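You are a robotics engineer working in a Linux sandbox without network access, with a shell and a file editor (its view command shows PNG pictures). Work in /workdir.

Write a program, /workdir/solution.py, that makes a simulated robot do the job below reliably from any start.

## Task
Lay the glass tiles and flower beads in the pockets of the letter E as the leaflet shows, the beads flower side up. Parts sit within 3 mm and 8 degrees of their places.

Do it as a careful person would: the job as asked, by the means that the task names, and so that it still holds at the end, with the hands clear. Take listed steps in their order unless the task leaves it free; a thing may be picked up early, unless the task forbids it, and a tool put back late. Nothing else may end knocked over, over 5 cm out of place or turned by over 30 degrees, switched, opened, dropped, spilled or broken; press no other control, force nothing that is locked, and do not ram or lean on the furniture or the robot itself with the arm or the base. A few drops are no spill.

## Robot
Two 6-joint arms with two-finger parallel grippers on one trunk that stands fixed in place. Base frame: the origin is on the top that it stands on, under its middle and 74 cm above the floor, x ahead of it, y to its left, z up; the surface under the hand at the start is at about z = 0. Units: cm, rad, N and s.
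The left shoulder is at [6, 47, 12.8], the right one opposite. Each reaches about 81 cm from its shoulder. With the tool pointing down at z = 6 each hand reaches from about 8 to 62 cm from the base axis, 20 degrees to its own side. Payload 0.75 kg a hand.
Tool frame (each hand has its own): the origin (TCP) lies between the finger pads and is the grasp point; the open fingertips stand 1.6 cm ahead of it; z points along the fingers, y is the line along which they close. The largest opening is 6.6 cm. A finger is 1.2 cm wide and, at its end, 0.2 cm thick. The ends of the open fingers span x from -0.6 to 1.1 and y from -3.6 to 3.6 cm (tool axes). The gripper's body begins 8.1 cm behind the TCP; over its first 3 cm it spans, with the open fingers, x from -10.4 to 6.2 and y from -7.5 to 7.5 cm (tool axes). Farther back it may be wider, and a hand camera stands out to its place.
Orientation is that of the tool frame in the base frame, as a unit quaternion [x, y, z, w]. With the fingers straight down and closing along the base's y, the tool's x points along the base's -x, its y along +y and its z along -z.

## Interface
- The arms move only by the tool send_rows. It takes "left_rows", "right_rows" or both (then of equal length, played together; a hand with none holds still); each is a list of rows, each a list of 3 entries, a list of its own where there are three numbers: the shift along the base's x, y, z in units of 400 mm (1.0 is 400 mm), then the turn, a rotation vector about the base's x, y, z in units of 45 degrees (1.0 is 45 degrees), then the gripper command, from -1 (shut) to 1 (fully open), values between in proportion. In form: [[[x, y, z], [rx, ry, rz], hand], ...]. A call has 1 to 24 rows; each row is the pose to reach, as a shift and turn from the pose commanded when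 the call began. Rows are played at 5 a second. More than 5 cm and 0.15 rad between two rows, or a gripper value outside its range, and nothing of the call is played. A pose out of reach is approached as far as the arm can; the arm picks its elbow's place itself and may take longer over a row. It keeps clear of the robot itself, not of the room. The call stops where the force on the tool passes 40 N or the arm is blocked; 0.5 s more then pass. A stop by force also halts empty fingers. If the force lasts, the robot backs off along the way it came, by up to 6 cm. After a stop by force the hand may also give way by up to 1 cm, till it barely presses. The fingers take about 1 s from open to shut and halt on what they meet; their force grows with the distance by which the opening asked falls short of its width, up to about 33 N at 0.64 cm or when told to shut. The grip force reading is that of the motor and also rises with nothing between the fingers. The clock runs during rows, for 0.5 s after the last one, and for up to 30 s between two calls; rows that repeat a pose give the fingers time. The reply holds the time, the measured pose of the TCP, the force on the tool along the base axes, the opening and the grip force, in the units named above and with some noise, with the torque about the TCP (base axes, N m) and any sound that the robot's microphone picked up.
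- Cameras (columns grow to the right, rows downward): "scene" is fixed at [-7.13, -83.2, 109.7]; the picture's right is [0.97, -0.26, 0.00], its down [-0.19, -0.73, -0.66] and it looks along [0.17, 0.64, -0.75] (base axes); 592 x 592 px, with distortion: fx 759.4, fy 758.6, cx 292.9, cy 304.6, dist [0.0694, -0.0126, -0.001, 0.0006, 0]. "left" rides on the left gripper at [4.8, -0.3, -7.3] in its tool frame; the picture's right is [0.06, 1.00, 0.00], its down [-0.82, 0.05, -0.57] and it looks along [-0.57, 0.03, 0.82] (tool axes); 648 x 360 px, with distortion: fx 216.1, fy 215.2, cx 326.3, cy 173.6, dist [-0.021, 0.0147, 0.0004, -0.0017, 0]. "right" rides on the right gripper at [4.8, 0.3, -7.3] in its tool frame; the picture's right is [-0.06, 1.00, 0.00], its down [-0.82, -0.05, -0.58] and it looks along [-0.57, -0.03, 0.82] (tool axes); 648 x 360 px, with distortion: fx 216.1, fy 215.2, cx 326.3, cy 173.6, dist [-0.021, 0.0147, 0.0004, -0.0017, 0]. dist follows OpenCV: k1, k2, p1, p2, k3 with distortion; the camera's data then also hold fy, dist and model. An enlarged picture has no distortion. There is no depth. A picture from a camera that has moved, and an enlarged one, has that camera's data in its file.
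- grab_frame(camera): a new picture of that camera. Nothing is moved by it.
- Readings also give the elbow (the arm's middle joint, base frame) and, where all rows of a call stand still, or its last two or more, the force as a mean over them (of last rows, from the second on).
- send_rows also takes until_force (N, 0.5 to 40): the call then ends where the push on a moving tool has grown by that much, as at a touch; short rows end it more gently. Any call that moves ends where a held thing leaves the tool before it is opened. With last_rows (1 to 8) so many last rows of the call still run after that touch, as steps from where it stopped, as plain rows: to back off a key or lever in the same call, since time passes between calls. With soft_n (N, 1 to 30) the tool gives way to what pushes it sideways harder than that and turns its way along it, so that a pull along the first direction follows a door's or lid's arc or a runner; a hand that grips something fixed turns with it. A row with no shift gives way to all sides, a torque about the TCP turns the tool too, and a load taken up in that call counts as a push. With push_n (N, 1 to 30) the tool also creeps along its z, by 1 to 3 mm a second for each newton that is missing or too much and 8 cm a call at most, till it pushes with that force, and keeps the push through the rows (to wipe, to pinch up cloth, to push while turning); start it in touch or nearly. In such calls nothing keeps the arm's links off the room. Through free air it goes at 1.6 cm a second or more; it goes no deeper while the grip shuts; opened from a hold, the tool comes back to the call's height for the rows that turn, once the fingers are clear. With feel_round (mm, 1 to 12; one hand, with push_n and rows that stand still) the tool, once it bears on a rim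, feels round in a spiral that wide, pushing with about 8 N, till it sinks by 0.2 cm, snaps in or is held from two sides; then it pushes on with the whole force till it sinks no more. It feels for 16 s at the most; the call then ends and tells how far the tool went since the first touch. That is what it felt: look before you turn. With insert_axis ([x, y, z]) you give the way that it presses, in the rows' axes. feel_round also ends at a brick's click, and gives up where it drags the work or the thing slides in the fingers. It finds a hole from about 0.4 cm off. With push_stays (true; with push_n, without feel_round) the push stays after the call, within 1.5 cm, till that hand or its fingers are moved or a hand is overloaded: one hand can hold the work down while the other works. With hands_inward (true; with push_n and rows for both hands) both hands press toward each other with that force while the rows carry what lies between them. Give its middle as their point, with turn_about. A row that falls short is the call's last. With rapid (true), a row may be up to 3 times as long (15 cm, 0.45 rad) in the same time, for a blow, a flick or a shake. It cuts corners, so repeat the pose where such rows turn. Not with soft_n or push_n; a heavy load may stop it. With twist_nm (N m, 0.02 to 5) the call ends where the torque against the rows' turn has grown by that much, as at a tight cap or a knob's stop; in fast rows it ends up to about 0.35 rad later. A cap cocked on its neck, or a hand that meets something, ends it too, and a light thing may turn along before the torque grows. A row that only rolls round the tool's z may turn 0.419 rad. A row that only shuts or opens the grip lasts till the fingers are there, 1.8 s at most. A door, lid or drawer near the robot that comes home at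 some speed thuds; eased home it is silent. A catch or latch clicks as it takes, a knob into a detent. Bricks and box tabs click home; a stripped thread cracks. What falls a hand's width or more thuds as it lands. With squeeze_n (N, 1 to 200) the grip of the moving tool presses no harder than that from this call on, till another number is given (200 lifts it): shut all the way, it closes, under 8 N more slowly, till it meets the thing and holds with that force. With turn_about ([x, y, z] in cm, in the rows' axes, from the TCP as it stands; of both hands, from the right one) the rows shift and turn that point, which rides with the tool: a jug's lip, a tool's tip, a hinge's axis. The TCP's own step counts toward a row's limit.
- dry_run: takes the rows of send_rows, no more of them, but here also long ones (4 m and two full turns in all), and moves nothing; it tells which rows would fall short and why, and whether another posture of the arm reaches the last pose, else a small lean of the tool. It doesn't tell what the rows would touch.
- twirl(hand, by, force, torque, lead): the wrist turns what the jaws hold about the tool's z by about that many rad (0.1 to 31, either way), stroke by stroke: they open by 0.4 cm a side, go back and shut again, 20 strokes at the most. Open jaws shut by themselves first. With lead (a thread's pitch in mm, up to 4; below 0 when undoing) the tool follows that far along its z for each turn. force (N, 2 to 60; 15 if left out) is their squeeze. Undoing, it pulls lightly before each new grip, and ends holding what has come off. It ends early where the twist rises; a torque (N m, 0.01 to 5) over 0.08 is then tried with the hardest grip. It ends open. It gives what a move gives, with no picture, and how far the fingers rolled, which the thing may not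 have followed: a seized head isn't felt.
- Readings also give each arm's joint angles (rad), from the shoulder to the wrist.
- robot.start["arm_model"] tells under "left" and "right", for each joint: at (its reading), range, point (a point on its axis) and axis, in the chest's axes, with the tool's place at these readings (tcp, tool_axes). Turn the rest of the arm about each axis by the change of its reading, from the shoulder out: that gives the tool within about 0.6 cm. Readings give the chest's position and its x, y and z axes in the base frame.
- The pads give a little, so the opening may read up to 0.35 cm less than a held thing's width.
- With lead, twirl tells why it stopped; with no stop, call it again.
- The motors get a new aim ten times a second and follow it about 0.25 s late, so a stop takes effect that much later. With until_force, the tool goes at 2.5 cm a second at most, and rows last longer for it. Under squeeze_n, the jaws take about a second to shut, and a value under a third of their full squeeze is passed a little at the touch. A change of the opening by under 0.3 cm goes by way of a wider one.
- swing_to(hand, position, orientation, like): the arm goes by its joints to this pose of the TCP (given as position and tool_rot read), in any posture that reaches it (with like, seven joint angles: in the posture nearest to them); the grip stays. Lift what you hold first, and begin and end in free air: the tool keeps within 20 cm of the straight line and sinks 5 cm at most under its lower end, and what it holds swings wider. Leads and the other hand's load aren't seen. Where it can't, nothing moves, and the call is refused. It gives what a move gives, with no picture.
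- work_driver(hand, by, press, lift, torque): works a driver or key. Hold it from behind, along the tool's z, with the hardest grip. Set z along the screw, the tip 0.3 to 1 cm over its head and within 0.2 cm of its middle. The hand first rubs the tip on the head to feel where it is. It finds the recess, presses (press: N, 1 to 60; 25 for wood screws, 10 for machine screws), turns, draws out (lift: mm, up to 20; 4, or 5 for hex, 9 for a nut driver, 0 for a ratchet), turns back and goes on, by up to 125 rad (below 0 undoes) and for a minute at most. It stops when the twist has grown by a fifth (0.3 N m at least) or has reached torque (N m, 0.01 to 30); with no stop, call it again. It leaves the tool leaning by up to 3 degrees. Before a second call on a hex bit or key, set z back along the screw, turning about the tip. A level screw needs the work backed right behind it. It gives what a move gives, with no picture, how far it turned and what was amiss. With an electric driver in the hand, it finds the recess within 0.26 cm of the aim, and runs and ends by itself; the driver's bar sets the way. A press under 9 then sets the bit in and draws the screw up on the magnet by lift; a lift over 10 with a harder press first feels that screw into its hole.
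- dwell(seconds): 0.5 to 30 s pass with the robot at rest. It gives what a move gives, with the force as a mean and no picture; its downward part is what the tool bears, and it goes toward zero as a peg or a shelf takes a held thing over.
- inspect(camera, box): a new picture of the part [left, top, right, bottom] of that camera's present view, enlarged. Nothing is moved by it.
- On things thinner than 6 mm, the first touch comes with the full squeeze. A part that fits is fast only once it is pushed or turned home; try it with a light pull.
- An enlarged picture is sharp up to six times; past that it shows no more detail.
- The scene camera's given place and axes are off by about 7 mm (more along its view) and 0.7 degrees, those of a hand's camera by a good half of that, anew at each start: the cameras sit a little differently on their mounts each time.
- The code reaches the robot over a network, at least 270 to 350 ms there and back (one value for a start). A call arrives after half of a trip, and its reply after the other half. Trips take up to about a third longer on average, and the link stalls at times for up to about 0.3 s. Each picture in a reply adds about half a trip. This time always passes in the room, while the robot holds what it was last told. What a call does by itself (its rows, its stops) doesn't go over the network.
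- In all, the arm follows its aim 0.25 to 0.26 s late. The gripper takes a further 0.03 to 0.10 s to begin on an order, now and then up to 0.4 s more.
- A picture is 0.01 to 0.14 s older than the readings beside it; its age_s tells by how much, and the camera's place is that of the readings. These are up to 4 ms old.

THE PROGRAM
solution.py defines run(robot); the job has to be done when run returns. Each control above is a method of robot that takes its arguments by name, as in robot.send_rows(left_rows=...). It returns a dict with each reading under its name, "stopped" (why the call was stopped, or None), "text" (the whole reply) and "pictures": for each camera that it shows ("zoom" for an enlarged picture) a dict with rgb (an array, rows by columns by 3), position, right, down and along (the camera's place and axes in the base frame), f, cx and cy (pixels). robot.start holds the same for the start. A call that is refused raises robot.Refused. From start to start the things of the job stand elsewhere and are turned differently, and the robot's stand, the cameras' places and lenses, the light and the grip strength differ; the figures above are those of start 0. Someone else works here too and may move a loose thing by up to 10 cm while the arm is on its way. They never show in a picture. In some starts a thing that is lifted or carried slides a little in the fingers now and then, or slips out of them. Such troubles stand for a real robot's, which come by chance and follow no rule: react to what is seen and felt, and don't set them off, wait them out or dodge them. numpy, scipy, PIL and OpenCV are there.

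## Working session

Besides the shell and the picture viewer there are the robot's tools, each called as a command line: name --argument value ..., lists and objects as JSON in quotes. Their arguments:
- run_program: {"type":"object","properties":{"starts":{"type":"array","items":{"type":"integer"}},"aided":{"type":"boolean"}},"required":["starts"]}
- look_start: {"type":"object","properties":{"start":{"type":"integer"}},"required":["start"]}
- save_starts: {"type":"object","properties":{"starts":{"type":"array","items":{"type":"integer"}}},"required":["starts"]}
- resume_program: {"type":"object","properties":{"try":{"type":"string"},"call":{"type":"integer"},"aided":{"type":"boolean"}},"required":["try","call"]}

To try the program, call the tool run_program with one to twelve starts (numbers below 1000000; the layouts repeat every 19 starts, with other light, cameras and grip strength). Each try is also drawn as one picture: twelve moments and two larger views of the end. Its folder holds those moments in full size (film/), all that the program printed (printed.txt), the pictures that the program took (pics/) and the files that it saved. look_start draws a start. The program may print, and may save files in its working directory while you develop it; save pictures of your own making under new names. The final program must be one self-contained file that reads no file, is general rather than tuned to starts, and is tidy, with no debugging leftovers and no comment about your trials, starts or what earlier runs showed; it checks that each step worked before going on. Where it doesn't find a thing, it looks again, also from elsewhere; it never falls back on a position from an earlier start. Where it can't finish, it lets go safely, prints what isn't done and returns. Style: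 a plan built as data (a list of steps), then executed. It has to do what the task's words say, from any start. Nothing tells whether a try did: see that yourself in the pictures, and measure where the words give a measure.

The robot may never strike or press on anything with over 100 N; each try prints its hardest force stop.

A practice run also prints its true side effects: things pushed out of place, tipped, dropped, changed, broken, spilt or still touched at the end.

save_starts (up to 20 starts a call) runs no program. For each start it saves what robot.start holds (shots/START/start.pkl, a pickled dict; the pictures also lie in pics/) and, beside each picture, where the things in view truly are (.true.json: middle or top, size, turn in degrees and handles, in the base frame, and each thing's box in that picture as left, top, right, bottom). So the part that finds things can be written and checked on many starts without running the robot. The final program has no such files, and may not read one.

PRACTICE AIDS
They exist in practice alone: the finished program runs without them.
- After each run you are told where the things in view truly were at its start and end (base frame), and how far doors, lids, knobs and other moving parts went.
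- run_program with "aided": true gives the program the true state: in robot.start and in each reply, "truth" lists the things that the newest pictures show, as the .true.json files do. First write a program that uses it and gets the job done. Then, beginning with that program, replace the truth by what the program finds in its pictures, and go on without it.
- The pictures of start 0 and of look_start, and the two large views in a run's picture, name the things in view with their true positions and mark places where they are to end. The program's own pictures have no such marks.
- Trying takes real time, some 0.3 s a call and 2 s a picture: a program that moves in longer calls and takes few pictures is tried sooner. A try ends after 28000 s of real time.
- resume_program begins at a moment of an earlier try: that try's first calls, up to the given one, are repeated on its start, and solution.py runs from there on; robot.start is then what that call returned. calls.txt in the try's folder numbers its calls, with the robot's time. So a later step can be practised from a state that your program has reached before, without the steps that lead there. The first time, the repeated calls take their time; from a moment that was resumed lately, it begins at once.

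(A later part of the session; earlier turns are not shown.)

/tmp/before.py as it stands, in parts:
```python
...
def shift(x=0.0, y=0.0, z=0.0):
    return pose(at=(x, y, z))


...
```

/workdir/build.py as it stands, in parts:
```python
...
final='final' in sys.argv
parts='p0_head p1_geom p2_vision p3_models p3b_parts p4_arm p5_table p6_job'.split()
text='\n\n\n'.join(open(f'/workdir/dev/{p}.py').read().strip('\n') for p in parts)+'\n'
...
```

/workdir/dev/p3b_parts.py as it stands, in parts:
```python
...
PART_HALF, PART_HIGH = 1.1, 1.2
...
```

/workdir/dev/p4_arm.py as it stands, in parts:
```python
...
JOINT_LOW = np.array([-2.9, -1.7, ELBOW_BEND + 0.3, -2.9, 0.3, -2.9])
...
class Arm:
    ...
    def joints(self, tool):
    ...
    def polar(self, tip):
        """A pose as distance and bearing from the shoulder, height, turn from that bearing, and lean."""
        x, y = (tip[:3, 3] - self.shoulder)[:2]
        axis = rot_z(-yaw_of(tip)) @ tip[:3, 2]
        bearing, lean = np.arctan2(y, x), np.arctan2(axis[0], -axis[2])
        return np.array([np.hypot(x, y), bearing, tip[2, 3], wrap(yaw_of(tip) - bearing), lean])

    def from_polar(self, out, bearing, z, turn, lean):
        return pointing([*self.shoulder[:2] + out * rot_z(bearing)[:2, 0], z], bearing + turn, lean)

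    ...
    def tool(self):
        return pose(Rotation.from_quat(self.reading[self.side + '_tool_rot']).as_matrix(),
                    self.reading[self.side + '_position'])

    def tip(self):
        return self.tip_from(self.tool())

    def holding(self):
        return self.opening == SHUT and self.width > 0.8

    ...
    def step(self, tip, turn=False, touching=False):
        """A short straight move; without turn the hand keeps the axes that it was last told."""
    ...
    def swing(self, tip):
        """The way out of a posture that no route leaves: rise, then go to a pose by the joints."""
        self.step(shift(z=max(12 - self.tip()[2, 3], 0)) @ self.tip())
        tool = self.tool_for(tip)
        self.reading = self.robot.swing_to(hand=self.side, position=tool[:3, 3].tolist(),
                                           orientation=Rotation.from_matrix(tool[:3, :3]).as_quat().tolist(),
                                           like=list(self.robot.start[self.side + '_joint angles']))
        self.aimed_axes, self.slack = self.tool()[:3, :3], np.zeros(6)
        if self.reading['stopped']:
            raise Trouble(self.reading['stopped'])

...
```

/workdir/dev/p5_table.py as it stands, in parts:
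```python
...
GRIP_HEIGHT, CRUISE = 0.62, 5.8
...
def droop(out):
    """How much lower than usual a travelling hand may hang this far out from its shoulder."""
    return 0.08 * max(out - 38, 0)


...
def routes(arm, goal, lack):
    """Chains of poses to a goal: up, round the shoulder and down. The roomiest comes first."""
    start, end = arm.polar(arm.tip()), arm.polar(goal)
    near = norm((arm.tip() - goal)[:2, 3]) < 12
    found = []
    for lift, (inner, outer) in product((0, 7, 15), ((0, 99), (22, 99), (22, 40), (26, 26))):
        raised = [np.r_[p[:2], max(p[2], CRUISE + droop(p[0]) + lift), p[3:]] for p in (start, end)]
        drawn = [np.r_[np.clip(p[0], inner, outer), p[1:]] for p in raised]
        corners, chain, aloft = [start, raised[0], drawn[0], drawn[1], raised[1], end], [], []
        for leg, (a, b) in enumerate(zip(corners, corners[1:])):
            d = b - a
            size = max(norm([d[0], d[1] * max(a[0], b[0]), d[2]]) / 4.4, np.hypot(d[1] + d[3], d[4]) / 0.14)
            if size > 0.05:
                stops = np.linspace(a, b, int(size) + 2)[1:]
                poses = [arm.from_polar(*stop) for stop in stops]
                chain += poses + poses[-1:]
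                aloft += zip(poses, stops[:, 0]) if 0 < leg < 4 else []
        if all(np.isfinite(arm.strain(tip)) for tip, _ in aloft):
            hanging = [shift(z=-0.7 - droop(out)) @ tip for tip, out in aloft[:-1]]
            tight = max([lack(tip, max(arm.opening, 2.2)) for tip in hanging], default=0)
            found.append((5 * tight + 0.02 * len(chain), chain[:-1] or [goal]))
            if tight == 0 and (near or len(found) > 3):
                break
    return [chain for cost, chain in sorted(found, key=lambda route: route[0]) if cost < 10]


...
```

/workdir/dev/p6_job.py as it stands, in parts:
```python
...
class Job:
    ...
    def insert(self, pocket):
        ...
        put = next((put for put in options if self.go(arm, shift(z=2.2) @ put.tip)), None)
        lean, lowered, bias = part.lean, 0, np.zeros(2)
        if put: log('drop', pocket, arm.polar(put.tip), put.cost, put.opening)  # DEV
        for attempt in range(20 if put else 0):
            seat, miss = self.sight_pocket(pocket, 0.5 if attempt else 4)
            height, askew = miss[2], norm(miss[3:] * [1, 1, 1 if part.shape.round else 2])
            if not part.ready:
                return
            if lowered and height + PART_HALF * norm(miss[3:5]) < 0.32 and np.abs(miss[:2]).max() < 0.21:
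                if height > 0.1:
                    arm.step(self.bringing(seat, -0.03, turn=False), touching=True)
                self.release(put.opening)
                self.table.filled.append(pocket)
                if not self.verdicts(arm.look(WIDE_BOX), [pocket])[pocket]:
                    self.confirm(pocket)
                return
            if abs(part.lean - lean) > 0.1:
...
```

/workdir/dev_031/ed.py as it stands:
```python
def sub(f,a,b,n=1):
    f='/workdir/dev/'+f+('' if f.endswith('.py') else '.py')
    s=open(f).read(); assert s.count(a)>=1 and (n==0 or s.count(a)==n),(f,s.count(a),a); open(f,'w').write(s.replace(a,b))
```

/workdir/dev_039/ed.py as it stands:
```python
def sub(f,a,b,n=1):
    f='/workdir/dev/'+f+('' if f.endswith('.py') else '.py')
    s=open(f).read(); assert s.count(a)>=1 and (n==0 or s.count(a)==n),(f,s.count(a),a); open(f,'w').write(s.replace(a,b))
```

```bash
cd /workdir && awk '$1>=655 && $1<=690' runs/041_start500044/log.txt | cut -c1-230 | head -60; echo; awk '$1>=505 && $1<=548' runs/041_start400009/log.txt | grep -v "dry\| step \|route" | cut -c1-150
```

```text
 656.3 p186    went right [60.02  0.95  5.17  0.74  0.18] 8 [ 1.21 -0.75  5.72]
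 656.3 p186 drop (3, 1) [60.02  0.95  2.97  0.74  0.18] 1.35 3.70
 656.3 p187   still 2.08 0.88 0.74 [-0.04 -0.07  0.   -0.02 -0.06  0.41]
 656.3 p187   letter 124 0.98 [-0.87  0.36  0.22 -0.02  0.06  0.08]
 656.3 p187   MISS [-0.1   1.78 16.07  2.05  0.96 -0.15] [7.9, 9.4, 0.9]
 658.1 p187    step [-1.91  2.64  1.65]  
 658.1 p188   still 2.08 0.91 0.77 [-0.06 -0.06 -0.   -0.   -0.05  0.13]
 658.1 p188   letter 91 0.92 [ 0.27 -0.27  0.19 -0.07  0.15  0.01]
 658.1 p188   MISS [-2.66 -1.82  5.87  1.92  1.02 -0.  ] [6.0, 7.1, 0.9]
 660.0 p188    step [-3.69  0.1  -7.3 ]  
 660.0 p189   still 2.08 0.79 0.66 [-0.17 -0.1   0.   -0.01 -0.   -0.16]
 660.0 p189   letter 119 0.96 [-0.03  0.2   0.38 -0.03  0.03 -0.08]
 660.0 p189   MISS [-0.58 -3.49 14.63  1.48  0.4  -0.17] [-8.6, -8.8, -1.2]
 661.7 p189    step [0.63 0.36 2.01]  
 661.7 p190   still 2.08 0.97 0.81 [ 0.03 -0.1   0.   -0.03 -0.11  0.32]
 661.7 p190   letter 94 0.92 [ 0.12 -0.21  0.13  0.05  0.25 -0.03]
 661.7 p190   MISS [-0.38  0.54  5.7   2.04  1.09  0.04] [6.1, 7.0, 1.6]
 663.5 p190    step [0.46 0.6  0.13]  touch
 663.5 p191   still 2.08 1.00 0.88 [-0.16 -0.08 -0.    0.    0.04  0.23]
 663.5 p191   letter 79 0.87 [ 0.34 -0.18  0.14 -0.01  0.19 -0.04]
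 663.5 p191   MISS [-0.22  0.36  0.87  1.98  0.88  0.09] [9.0, 9.6, 5.0]
 665.8 p191    gripmove 3.70 60.05 [0.14 0.16 0.12]
 667.2 p191    step [-0.72 -0.93 -2.55]  
 667.2 p192   letter 156 0.99 [-0.12  0.31  0.01  0.07  0.25  0.15]
 667.2 p192 SEATED? white 0.70 0.11 white 0.81 [-0.03  0.11 -0.02 -0.01  0.01  0.04] 0.16
 667.2 p192 ===== lay the white tile of row 6, column 1
 667.2 p192 choose (5, 0) white [[0.3]]
 667.2 p192 dry right hand would fall short: row 1, 2 (row 1: the arm is stretched; short by 0.6 cm and 0.0 rad; another posture of the arm reaches the last pose)
 667.2 p192 dry right hand would fall short: row 1, 2 (row 1: the arm is stretched; short by 0.6 cm and 0.0 rad; another posture of the arm reaches the last pose)
 667.2 p192 dry right hand would fall short: row 1, 2 (row 1: the arm is stretched; short by 0.6 cm and 0.0 rad; another posture of the arm reaches the last pose)
 667.2 p192    no route right [25.  0. 24.  0.  0.]
 667.2 p192 NOTE swing
 670.4 p192 SHORT [ 2.15  0.5   4.06 -0.02  0.    0.  ] None clock: 670.4
 670.4 p192 TROUBLE the hand did not get where it was sent 
 674.3 p192    step [ 1.43  7.57 14.78]  
 675.5 p192    step [ 0.94  4.46 19.48]  
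 675.5 p192 choose (5, 0) white [[3.3]]
 680.7 p192    went right [25.  0. 24.  0.  0.] 18 [-2.58  1.35 -7.66]
 683.7 p192    went left [19.5  -0.96  8.   -0.03  0.  ] 8 [ 0.56 -0.47 -4.56]
 683.7 p193   part white white [0.72 0.61 0.32 0.26] [-2.41 -0.63  2.18  0.19  0.17 34.66] at [15.92 31.21  0.22] 0.10
 683.7 p193   outlined 0.72 1.00
 686.5 p193    went left [18.65 -1.01  3.24  0.05  0.  ] 3 [-2.36  2.53 -3.46]
 686.5 p193 pick left white [15.92 31.21  0.22] [18.65 -1.01  0.84  0.05  0.  ] 0.00 3.70  
 686.5 p194   part white white [0.89 0.76] [-0.01 -0.   -1.36  0.17 -0.15 -0.08] at [15.92 31.21  0.08] 0.30
 686.5 p194   outlined 0.89 1.00
 688.5 p194    step [-0.05 -0.09  0.48] turn 
 689.7 p194    step [ 0.66 -0.47  0.52]  
 689.7 p195   part white white [0.88 0.76] [-0.   -0.05 -0.12  0.07  0.07  0.08] at [15.92 31.21  0.07] 0.21
 689.7 p195   outlined 0.88 1.00
 689.7 p195   grip miss [-0.62  0.49 -0.39]

 506.8 p127   part blue blue [0.84 0.73] [-0.08  0.38 -0.07  0.07 -0.07 -0.  ] at [ 32.18 -13.08   0.33] 0.97
 506.8 p127   outlined 0.84 1.00
 506.8 p127   grip miss [2.13 1.51 0.38]
 508.8 p127    gripmove 0.00 43.10 [ 0.33 -0.2   0.9 ]
 508.8 p127   shut 1.95 [-2.39  0.   -6.6  -0.   -0.32  0.  ]
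 510.4 p128   held 1.95 0.88 0.81 [-0.28 -0.1  -0.5   0.1  -0.15  0.27]
 510.4 p128   grip height [-2.67 -0.1  -7.1   0.1  -0.47  0.27]
 514.7 p128    went right [56.08  0.88  4.96  0.84 -0.01] 10 [-2.1  -1.5  -4.32]
 514.7 p128 drop (3, 3) [56.08  0.88  2.76  0.84 -0.01] 0.71 3.70
 514.7 p129   still 1.95 0.92 0.80 [-0.07 -0.01  0.   -0.   -0.   -0.  ]
 514.7 p129   letter 184 1.00 [-0.17 -0.27  0.56 -0.11  0.23 -0.05]
 514.7 p129   MISS [ 1.1  -2.43 25.93  0.98  0.04 -0.29] [-1.8, -1.2, 0.6]
 516.7 p130   still 1.95 0.96 0.83 [-0.07 -0.02  0.   -0.   -0.04  0.02]
 516.7 p130   letter 165 1.00 [ 0.51 -0.34  0.29 -0.19  0.29 -0.05]
 516.7 p130   MISS [ 1.47  0.65 18.72  0.98  0.8  -0.13] [7.1, 7.8, 0.9]
 518.6 p131   still 1.95 0.97 0.89 [-0.07 -0.01  0.   -0.01 -0.02  0.01]
 518.6 p131   letter 121 0.99 [ 0.35 -0.19  0.17 -0.22 -0.12  0.07]
 518.6 p131   MISS [-0.95  0.71  4.44  1.13  0.56 -0.07] [8.2, 9.2, 0.0]
 520.6 p132   still 1.95 0.46 0.38 [ 0.2   0.2   0.    0.   -0.02 -1.56]
 520.6 p133   held 1.95 0.84 0.79 [-0.78 -0.   -0.09  0.07  8.98  0.07]
 520.6 p133   grip height [-3.45 -0.1  -7.19  0.15  8.51  0.35]
 520.6 p133   letter 120 0.98 [ 0.36  0.14 -0.04 -0.2  -0.14  0.04]
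 520.6 p133   MISS [-0.77  0.8   0.89  0.73  9.21  0.14] [9.8, 11.2, 3.3]
 523.0 p133    gripmove 3.70 55.97 [-1.46 -0.68 -1.94]
 524.6 p134   letter 208 1.00 [-0.17  0.03  0.02 -0.17  0.27 -0.06]
 524.6 p134 SEATED? blue 0.51 -0.15 blue 0.63 [-0.46 -0.54 -0.07 -0.01 -0.02  0.  ] 0.44
 524.6 p134 NOTE unconfirmed (3, 3)
 529.0 p134    went right [58.26  0.87  5.5   0.01  0.38] 11 [-0.5 -0.4 -1.4]
 529.0 p135   letter 193 0.99 [-0.14 -0.38  0.01 -0.04  0.14 -0.04]
 529.0 p135 SEATED? blue 0.45 -0.12 blue 0.61 [-0.38 -0.17 -0.   -0.01 -0.02  0.  ] 0.17
 529.0 p135 NOTE unconfirmed (3, 3)
 533.8 p135    went right [57.15  0.92  5.5   1.16  0.38] 13 [-0.1  -0.87 -9.37]
 533.8 p136   letter 248 1.00 [-0.28  0.67  0.14 -0.05  0.35  0.09]
 533.8 p136 SEATED? blue 0.37 -0.21 blue 0.49 [-0.07 -0.66  0.17 -0.02  0.08  0.  ] 0.19
 533.8 p136 NOTE unconfirmed (3, 3)
 541.5 p136    went right [56.42  0.84  5.5  -1.16  0.38] 22 [ -0.25  -1.11 -10.41]
 541.5 p137   letter 161 0.99 [ 0.58 -0.43 -0.13  0.02 -0.03 -0.07]
 541.5 p137 SEATED? blue 0.57 -0.18 blue 0.68 [-0.5  -0.06 -0.01  0.   -0.04  0.  ] 0.73
 541.5 p137 NOTE unconfirmed (3, 3)
 547.7 p137    went right [57.53  0.91  5.5   0.97  0.38] 20 [-0.15  0.48 -9.48]
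 547.7 p138   letter 280 1.00 [-0.28  0.26  0.15 -0.08  0.19  0.02]
 547.7 p138 SEATED? blue 0.40 -0.22 blue 0.46 [-0.18 -0.54  0.05 -0.02  0.01 -0.  ] 0.19
 547.7 p138 TROUBLE the part does not sit in its pocket 
```

```bash
cd /workdir && awk '$1>=596 && $1<=720' runs/041_start400009/log.txt | grep "MISS\|held\|shut\|SEATED\|TROUB\|pick\|part blue\|NOTE" | cut -c1-150; for r in 040_start400006 040_start400010; do echo $r; awk '/===== lay the (blue|red)/{f=1} /===== lay the white/{f=0} f' runs/$r/log.txt | grep "MISS\|held\|=====\|SEATED\|still\|pick" | cut -c1-130; done
```

```text
 599.4 p147   part blue blue [0.44 0.35 0.74 0.57] [-1.97 -2.24  4.81  0.04  0.04 -0.  ] at [ 28.3  -17.97   0.48] 0.92
 602.6 p147 pick right blue [ 28.3  -17.97   0.48] [36.61  0.92  1.1   0.03  0.  ] 0.00 3.70  
 602.6 p148   part blue blue [0.79 0.7 ] [ 0.71  0.13 -1.46  0.29  0.05 -0.  ] at [ 28.33 -17.91   0.34] 0.96
 606.0 p149   part blue blue [0.77 0.72] [-0.09  0.15 -0.14  0.15  0.17 -0.  ] at [ 28.32 -17.91   0.32] 0.97
 608.0 p149   shut 1.98 [ 0.74  0.   -6.2   0.    0.32 -0.  ]
 609.7 p150   held 1.98 0.81 0.77 [ 0.31 -0.15  0.34  0.4  -0.03 -0.04]
 613.9 p151   MISS [ 0.29  0.89 24.73  1.66  0.19 -0.27] [1.8, 1.9, 2.7]
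 615.9 p152   MISS [ 0.39  0.03 13.83  0.93  0.23 -0.06] [7.8, 8.0, 0.9]
 617.8 p153   MISS [-0.97  0.33  5.    0.95  0.04  0.12] [6.9, 7.8, 0.8]
 619.7 p155   held 1.98 0.86 0.80 [-0.69  0.02  0.19  0.01  9.27 -0.21]
 619.7 p155   MISS [-0.7   0.48  0.97  0.54  9.08  0.03] [8.4, 8.5, 4.8]
 623.7 p156 SEATED? blue 0.55 -0.12 blue 0.67 [-0.41 -0.25 -0.04 -0.   -0.02 -0.  ] 0.30
 623.7 p156 NOTE unconfirmed (3, 3)
 628.1 p157 SEATED? blue 0.43 -0.14 blue 0.54 [-0.44  0.41 -0.07 -0.02 -0.05  0.  ] 0.27
 628.1 p157 NOTE unconfirmed (3, 3)
 632.9 p158 SEATED? blue 0.41 -0.15 blue 0.50 [-0.51 -0.82 -0.08  0.05 -0.06 -0.  ] 0.21
 632.9 p158 NOTE unconfirmed (3, 3)
 640.5 p159 SEATED? blue 0.55 -0.20 blue 0.65 [ 0.51  0.85 -0.12 -0.03  0.05  0.  ] 0.46
 640.5 p159 NOTE unconfirmed (3, 3)
 646.7 p160 SEATED? blue 0.41 -0.20 blue 0.49 [-0.34 -0.77 -0.09  0.02 -0.06  0.  ] 0.11
 646.7 p160 TROUBLE the part does not sit in its pocket 
 662.8 p163 NOTE examine blue [41.2 -4.2  2.5] 0.72 [41.6  -3.97  2.7 ] [ 7.99 60.79] True
 669.6 p163 pick right blue [41.6  -4.05  2.11] [55.85  0.88  2.72  0.97  0.  ] 0.84 3.70  
 669.6 p164   part blue blue [0.91 0.74] [-0.3  -0.21 -0.08  0.01  0.45  0.  ] at [41.63 -4.08  2.1 ] 0.94
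 674.3 p165   part blue blue [0.87 0.72] [ 0.27  0.27 -0.01  0.24  0.17  0.  ] at [41.6  -4.06  2.1 ] 0.94
 676.2 p165   shut 1.98 [ 0.13  0.   -6.44  0.    8.11 -0.  ]
 677.7 p166   held 1.98 0.53 0.43 [-0.38 -0.05  0.41 -0.13 -0.78 -0.64]
 677.7 p166 NOTE poor hold
 684.7 p168   held 1.98 0.86 0.76 [ 0.32 -0.23 -0.67  1.21 -0.25 -7.13]
 697.7 p169   part blue blue [0.4  0.34 0.64 0.61] [-2.22 -2.32  3.62 -0.01  0.06  0.  ] at [ 28.04 -14.74   0.36] 0.95
 700.9 p169 pick right blue [ 28.04 -14.74   0.36] [39.08  0.97  0.98 -0.03  0.  ] 0.00 3.70  
 700.9 p170   part blue blue [0.79 0.64] [ 0.22  0.04 -0.4   0.25 -0.15 -0.  ] at [ 28.05 -14.72   0.32] 0.96
 704.3 p171   part blue blue [0.73 0.71] [0.23 0.13 0.28 0.16 0.26 0.  ] at [ 28.06 -14.69   0.35] 0.97
 706.2 p171   shut 1.98 [ 0.58 -0.   -6.15 -0.    0.45 -0.  ]
 707.9 p172   held 1.98 0.85 0.77 [ 0.38 -0.15  0.59  0.49 -0.34 -0.27]
 712.0 p173   MISS [ 1.91 -1.02 24.97  1.6   0.23 -0.18] [1.4, 1.3, 2.6]
 714.1 p174   MISS [-0.44  0.47 13.8   1.33  0.71 -0.43] [11.6, 11.2, -0.8]
 716.0 p175   MISS [-1.58  3.03  5.05  1.35  0.68 -0.35] [10.0, 11.2, -0.2]
 717.9 p176   MISS [-0.06  1.39  6.58  0.92  0.23 -0.33] [-3.1, -5.0, -0.7]
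 719.8 p177   MISS [ 1.41 -1.88 10.69  0.35 -0.28 -0.31] [-7.2, -6.9, -1.9]
040_start400006
 415.9 p116 ===== lay the blue bead of row 4, column 1
 423.5 p117 pick left blue [18.58 30.11 -0.09] [21.07 -0.93  0.53 -0.4   0.  ] 0.02 3.70  
 429.8 p120   held 1.96 0.88 0.81 [ 0.44  0.06  0.41 -0.16 -0.04 -0.09]
 434.6 p121   still 1.96 0.93 0.83 [-0.09 -0.04  0.   -0.01 -0.03  0.07]
 434.6 p121   MISS [ 1.8  -2.41 21.51 -0.5  -0.17 -0.54] [0.2, 0.3, 3.3]
 436.5 p122   still 1.96 0.95 0.85 [-0.09 -0.04  0.01  0.   -0.06  0.08]
 436.5 p122   MISS [ 0.4   1.07 15.46  0.05 -0.04  0.39] [-0.1, 0.3, 2.4]
 438.3 p123   still 1.96 0.93 0.84 [-0.1  -0.04  0.    0.   -0.02  0.09]
 438.3 p123   MISS [0.93 0.03 7.63 0.33 0.28 0.55] [-4.4, 4.4, 0.6]
 440.1 p124   still 1.96 0.88 0.78 [-0.1  -0.04  0.   -0.01 -0.01  0.09]
 440.1 p124   MISS [ 0.39 -0.36  1.19 -0.06 -0.01  0.52] [0.7, -0.6, 3.0]
 444.8 p125 SEATED? blue 0.58 0.14 blue 0.66 [ 0.48 -0.05 -0.02 -0.02 -0.01 -0.  ] 0.95
 444.8 p125 ===== lay the blue bead of row 4, column 4
 452.8 p126 pick left blue [12.36 -9.7   0.12] [57.07 -1.46  0.8  -0.25  0.21] 0.31 3.70  
 460.7 p129   held 1.96 0.87 0.80 [ 0.18  0.08 -0.01 -0.26 -0.26 -0.18]
 465.1 p130   still 1.96 0.88 0.77 [-0.11 -0.02  0.    0.01 -0.01 -0.07]
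 465.1 p130   MISS [ 0.68 -1.34 27.65 -1.81  0.32  0.21] [3.2, -3.7, 1.1]
 467.0 p131   still 1.96 0.95 0.81 [-0.13 -0.03  0.    0.01  0.02 -0.03]
 467.0 p131   MISS [ 2.56 -1.83 15.37 -0.27 -0.13 -0.21] [3.5, -3.7, 0.5]
 468.7 p132   still 1.96 1.00 0.85 [-0.15 -0.03  0.    0.02  0.02 -0.04]
 468.7 p132   MISS [ 0.06 -0.87  7.25  0.12 -0.19 -0.43] [1.6, -2.3, 1.6]
 470.5 p133   still 1.96 0.98 0.86 [-0.12 -0.03  0.   -0.    0.02 -0.01]
 470.5 p133   MISS [ 1.62  0.92  2.38 -0.06 -0.   -0.36] [-5.9, 5.1, 0.3]
 475.1 p134 SEATED? blue 0.69 0.17 blue 0.87 [-0.06 -0.04 -0.06  0.02  0.   -0.  ] 0.97
 475.1 p134 ===== lay the red bead of row 1, column 4
 482.4 p135 pick left red [26.4  27.57  0.28] [28.18 -0.76  0.95  0.34  0.21] 0.34 3.70  
 489.1 p138   held 1.96 0.87 0.81 [ 0.11  0.1   0.27  0.35 -0.37 -0.02]
 493.6 p139   still 1.96 0.92 0.82 [-0.12 -0.04  0.    0.05  0.05 -0.03]
 493.6 p139   MISS [ 1.99 -0.7  19.77 -1.24  0.81 -0.21] [0.3, 0.0, 3.2]
 495.5 p140   still 1.96 0.97 0.83 [-0.13 -0.04  0.    0.04  0.04 -0.05]
 495.5 p140   MISS [ 0.05 -0.67  8.11 -0.91  0.25 -0.26] [0.1, -0.5, 2.4]
 497.3 p141   still 1.96 0.92 0.81 [-0.13 -0.03  0.    0.02  0.05 -0.05]
 497.3 p141   MISS [ 0.27 -0.45 -0.11 -1.33  0.65 -0.37] [-8.2, 6.0, 1.6]
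 500.9 p142 SEATED? red 0.72 0.16 red 0.88 [ 0.91 -0.8  -0.02  0.03  0.05 -0.  ] 0.95
 500.9 p142 ===== lay the red bead of row 7, column 4
 514.9 p143 pick right red [ 49.74 -18.82  -0.04] [52.04  0.57  0.64  0.35  0.21] 0.34 3.70  
 522.7 p146   held 1.96 0.88 0.80 [-0.25 -0.01  0.04 -0.3   0.37 -0.14]
 527.1 p147   still 1.96 0.91 0.81 [-0.11 -0.01  0.    0.   -0.02 -0.08]
 527.1 p147   MISS [ 1.81 -0.39 31.51  1.01  0.23  0.2 ] [1.3, 3.7, 2.9]
 529.0 p148   still 1.96 0.91 0.80 [-0.12 -0.01  0.    0.01  0.02 -0.12]
 529.0 p148   MISS [-0.59 -1.86 14.93  0.33  0.51  0.06] [2.2, 4.3, 0.5]
 530.7 p149   still 1.96 0.94 0.82 [-0.13 -0.    0.    0.01 -0.01 -0.15]
 530.7 p149   MISS [-0.7  -2.02  7.92  0.28  0.36 -0.11] [2.8, 5.4, 1.3]
 532.5 p150   still 1.96 0.95 0.84 [-0.13 -0.01  0.    0.   -0.01 -0.15]
 532.5 p150   MISS [-0.4  -1.45  7.7   0.22  0.41 -0.02] [-5.2, -9.0, 0.2]
 534.3 p151   still 1.96 0.90 0.80 [-0.11 -0.01  0.    0.02 -0.01 -0.07]
 534.3 p151   MISS [ 0.18 -0.54  7.57  0.26  0.36 -0.02] [-0.8, -2.4, 1.0]
 536.1 p152   still 1.96 0.92 0.84 [-0.13 -0.02  0.   -0.02  0.   -0.12]
 536.1 p152   MISS [ 0.58  0.82  0.24  0.12  0.15 -0.08] [3.1, 4.7, 1.1]
 539.5 p153 SEATED? red 0.75 0.20 red 0.92 [ 0.32 -0.67 -0.01  0.03  0.02 -0.  ] 0.96
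040_start400010
 404.4 p123 ===== lay the blue bead of row 4, column 1
 416.4 p124 pick right blue [ 22.25 -24.51  -0.05] [27.73  0.94  0.66  0.13  0.38] 0.79 3.70  
 423.1 p127   held 1.95 0.90 0.83 [ 0.28 -0.18 -0.1   0.16 -0.29 -0.33]
 427.5 p128   still 1.92 0.96 0.84 [-0.2  -0.03  0.    0.03  0.04 -0.02]
 427.5 p128   MISS [ 4.55 -0.35 19.59  0.63  0.06  0.28] [0.9, 2.4, 2.5]
 429.4 p129   still 1.92 0.96 0.83 [-0.22 -0.03 -0.   -0.01  0.08 -0.03]
 429.4 p129   MISS [-0.17  0.15 15.33 -0.26  0.25 -0.18] [-5.9, -12.6, -2.0]
 431.1 p130   still 1.92 0.91 0.83 [-0.15 -0.03  0.    0.02 -0.07 -0.05]
 431.1 p130   MISS [-0.68 -0.47  5.75 -0.35  0.27  0.18] [2.7, 6.3, 2.1]
 432.9 p131   still 1.92 1.00 0.86 [-0.17 -0.04  0.    0.01 -0.05 -0.05]
 432.9 p131   MISS [ 0.25 -0.07  2.32 -0.47  0.34  0.13] [-6.2, -11.8, -0.7]
 437.5 p132 SEATED? blue 0.78 0.20 blue 0.86 [ 0.05  0.9  -0.03 -0.01  0.01  0.  ] 0.88
 437.5 p132 ===== lay the blue bead of row 4, column 4
 451.9 p133 pick left blue [48.33 37.74  0.09] [43.33 -0.22  0.71 -1.28  0.  ] 0.25 3.70  
 458.6 p136   held 1.98 0.88 0.79 [ 0.19  0.14  0.06 -0.04 -0.31  0.4 ]
 462.7 p137   still 1.98 0.92 0.79 [-0.13 -0.02 -0.    0.    0.03  0.  ]
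 462.7 p137   MISS [ 1.62  2.09 28.59 -1.11 -0.19 -0.02] [0.5, -0.9, 3.2]
 464.6 p138   still 1.98 0.95 0.80 [-0.13 -0.02  0.   -0.    0.02 -0.02]
 464.6 p138   MISS [-0.99  1.77 15.24 -0.09 -0.23  0.07] [-0.2, 0.8, 1.8]
 466.4 p139   still 1.98 0.93 0.81 [-0.15 -0.02  0.   -0.01  0.03  0.02]
 466.4 p139   MISS [-0.79 -1.04  8.14 -0.13 -0.07  0.01] [1.7, -1.3, 2.1]
 468.1 p140   still 1.98 0.95 0.83 [-0.1  -0.02  0.   -0.   -0.01  0.  ]
 468.1 p140   MISS [-0.2  -0.65  1.25 -0.42  0.46  0.01] [-5.0, 4.8, 1.7]
 472.8 p141 SEATED? blue 0.73 0.17 blue 0.91 [-0.7   0.79  0.   -0.01 -0.04  0.  ] 0.95
 472.8 p141 ===== lay the red bead of row 1, column 4
 484.4 p142 pick right red [ 30.86 -26.23  -0.03] [32.37  0.7   0.68 -0.33  0.38] 0.87 3.70  
 494.1 p146   held 1.95 0.89 0.79 [-0.01 -0.2  -0.19  0.53 -0.35 -0.63]
 499.1 p147   still 1.95 0.91 0.80 [-0.23 -0.03  0.    0.02  0.05 -0.11]
 499.1 p147   MISS [ 0.12 -0.25  7.11  2.12  0.91  0.59] [4.2, 9.6, 1.7]
 501.0 p148   still 1.95 0.98 0.82 [-0.24 -0.03  0.   -0.    0.07 -0.1 ]
 501.0 p148   MISS [ 0.67 -3.5  11.49  2.    0.54  0.49] [-6.7, -13.8, -0.5]
 502.8 p149   still 1.95 0.96 0.83 [-0.25 -0.02  0.   -0.02  0.01 -0.09]
 502.8 p149   MISS [-0.65 -2.82  9.9   2.14  0.96  0.49] [4.3, 11.7, 0.5]
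 504.5 p150   still 1.95 0.94 0.81 [-0.26 -0.02  0.    0.    0.03 -0.1 ]
 504.5 p150   MISS [ 0.19 -0.09  9.93  2.25  0.94  0.44] [5.6, 11.5, 0.3]
 506.3 p151   still 1.95 0.96 0.83 [-0.16 -0.02  0.01  0.01 -0.05 -0.07]
 506.3 p151   MISS [0.41 0.69 2.27 2.25 0.84 0.52] [7.5, 17.5, 3.2]
 510.9 p152 SEATED? red 0.69 0.23 red 0.77 [ 0.99 -0.8  -0.04  0.03  0.01  0.  ] 0.95
 510.9 p152 ===== lay the red bead of row 7, column 4
 524.0 p153 pick left red [ 7.34 26.08 -0.14] [20.98 -1.51  0.48  0.36  0.  ] 0.02 3.70  
 530.5 p156   held 1.98 0.84 0.78 [ 0.17  0.1   0.5  -0.14 -0.18  0.06]
 535.8 p157   still 1.98 0.93 0.81 [-0.11 -0.05  0.    0.01  0.02  0.1 ]
 535.8 p157   MISS [-1.26 -1.99 20.61 -1.44  0.15  0.47] [0.4, -0.5, 2.9]
 537.6 p158   still 1.98 0.96 0.83 [-0.1  -0.06  0.   -0.    0.    0.08]
 537.6 p158   MISS [ 1.71 -0.45 15.82 -0.33 -0.04  0.02] [2.0, -1.2, 1.7]
 539.3 p159   still 1.98 0.93 0.81 [-0.07 -0.05  0.    0.   -0.07  0.09]
 539.3 p159   MISS [ 1.06 -1.3   6.28 -0.12  0.02 -0.06] [2.3, -0.3, 2.6]
 541.1 p160   still 1.98 0.93 0.83 [-0.08 -0.05  0.    0.01 -0.03  0.08]
 541.1 p160   MISS [ 1.27 -0.97  3.74 -0.36  0.38 -0.06] [-6.3, 6.8, -0.8]
 542.9 p161   still 1.98 0.93 0.80 [-0.1  -0.05  0.   -0.   -0.02  0.09]
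 542.9 p161   MISS [ 0.41 -0.59  7.05 -0.59  0.42 -0.04] [-6.7, 5.8, -0.9]
 544.6 p162   still 1.98 0.94 0.81 [-0.02 -0.04 -0.    0.01  0.06  0.02]
 544.6 p162   MISS [-0.25 -0.71  0.22 -0.38  0.3  -0.45] [6.7, -7.9, 6.2]
 548.0 p163 SEATED? red 0.75 0.20 red 0.92 [ 0.58  0.71  0.04 -0.02  0.02 -0.  ] 0.96
```

```bash
cd /workdir && python3 - <<'E'
exec(open('dev/ed.py').read())
sub('p6_job',"height + PART_HALF * norm(miss[3:5]) < 0.32","height + 1.5 * PART_HALF * norm(miss[3:5]) < 0.32")
sub('p4_arm',"""    def holding(self):
""","""    def risen(self, height):
        \"\"\"The polar pose at this height over the hand, unless it is higher. A stretched arm draws in as it rises.\"\"\"
        out, bearing, z, turn, lean = self.polar(self.tip())
        rise = max(height - z, 0)
        elbow = self.joints(shift(z=rise) @ self.tool())[2] - self.errors[2]
        return np.array([out - (0.6 + 0.35 * rise) * (elbow < JOINT_LOW[2] + 0.15), bearing, z + rise, turn, lean])

    def holding(self):
""")
sub('p4_arm',"self.step(shift(z=max(12 - self.tip()[2, 3], 0)) @ self.tip())","self.step(self.from_polar(*self.risen(12)))")
sub('p5_table',"""        raised = [np.r_[p[:2], max(p[2], CRUISE + droop(p[0]) + lift), p[3:]] for p in (start, end)]
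""","""        raised = [arm.risen(CRUISE + droop(start[0]) + lift),
                  np.r_[end[:2], max(end[2], CRUISE + droop(end[0]) + lift), end[3:]]]
""")
E
grep -n "def strain" -A8 dev/p4_arm.py; grep -n "def routes" -A26 dev/p5_table.py; python3 build.py; grep -n "" runs/041_start500044/calls.txt | awk '{print}' | sed -n '1,3p;535,560p' | cut -c1-120
```

```text
72:    def strain(self, tip):
73-        """How awkward a pose is: it grows as the arm stretches and the wrist rolls. Out of reach it is infinite."""
74-        q = self.joints(tip @ inv(TIP)) - self.errors[:6]
75-        if np.any((q < JOINT_LOW) | (q > JOINT_HIGH)):
76-            return np.inf
77-        return 4 * max(0, JOINT_LOW[2] + 0.35 - q[2]) + 0.15 * q[5] ** 2 + 0.3 * q[3] ** 2
78-
79-    def polar(self, tip):
80-        """A pose as distance and bearing from the shoulder, height, turn from that bearing, and lean."""
229:def routes(arm, goal, lack):
230-    """Chains of poses to a goal: up, round the shoulder and down. The roomiest comes first."""
231-    start, end = arm.polar(arm.tip()), arm.polar(goal)
232-    near = norm((arm.tip() - goal)[:2, 3]) < 12
233-    found = []
234-    for lift, (inner, outer) in product((0, 7, 15), ((0, 99), (22, 99), (22, 40), (26, 26))):
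235-        raised = [arm.risen(CRUISE + droop(start[0]) + lift),
236-                  np.r_[end[:2], max(end[2], CRUISE + droop(end[0]) + lift), end[3:]]]
237-        drawn = [np.r_[np.clip(p[0], inner, outer), p[1:]] for p in raised]
238-        corners, chain, aloft = [start, raised[0], drawn[0], drawn[1], raised[1], end], [], []
239-        for leg, (a, b) in enumerate(zip(corners, corners[1:])):
240-            d = b - a
241-            size = max(norm([d[0], d[1] * max(a[0], b[0]), d[2]]) / 4.4, np.hypot(d[1] + d[3], d[4]) / 0.14)
242-            if size > 0.05:
243-                stops = np.linspace(a, b, int(size) + 2)[1:]
244-                poses = [arm.from_polar(*stop) for stop in stops]
245-                chain += poses + poses[-1:]
246-                aloft += zip(poses, stops[:, 0]) if 0 < leg < 4 else []
247-        if all(np.isfinite(arm.strain(tip)) for tip, _ in aloft):
248-            hanging = [shift(z=-0.7 - droop(out)) @ tip for tip, out in aloft[:-1]]
249-            tight = max([lack(tip, max(arm.opening, 2.2)) for tip in hanging], default=0)
250-            found.append((5 * tight + 0.02 * len(chain), chain[:-1] or [goal]))
251-            if tight == 0 and (near or len(found) > 3):
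252-                break
253-    return [chain for cost, chain in sorted(found, key=lambda route: route[0]) if cost < 10]
254-
255-
1941 lines
1:1 0.2 s inspect
2:2 4.4 s send_rows
3:3 7.4 s send_rows
535:535 660.0 s send_rows
536:536 660.3 s inspect
537:537 661.7 s send_rows
538:538 662.0 s inspect
539:539 663.5 s send_rows
540:540 663.8 s inspect
541:541 665.8 s send_rows
542:542 667.2 s send_rows
543:543 667.5 s inspect
544:544 668.5 s dry_run
545:545 668.9 s dry_run
546:546 669.2 s dry_run
547:547 670.4 s send_rows
548:548 672.7 s send_rows
549:549 674.3 s send_rows
550:550 675.5 s send_rows
551:551 676.1 s dry_run
552:552 680.7 s send_rows
553:553 681.0 s dry_run
554:554 683.7 s send_rows
555:555 684.0 s inspect
556:556 684.9 s dry_run
557:557 686.5 s send_rows
558:558 686.8 s inspect
559:559 688.5 s send_rows
560:560 689.7 s send_rows
```

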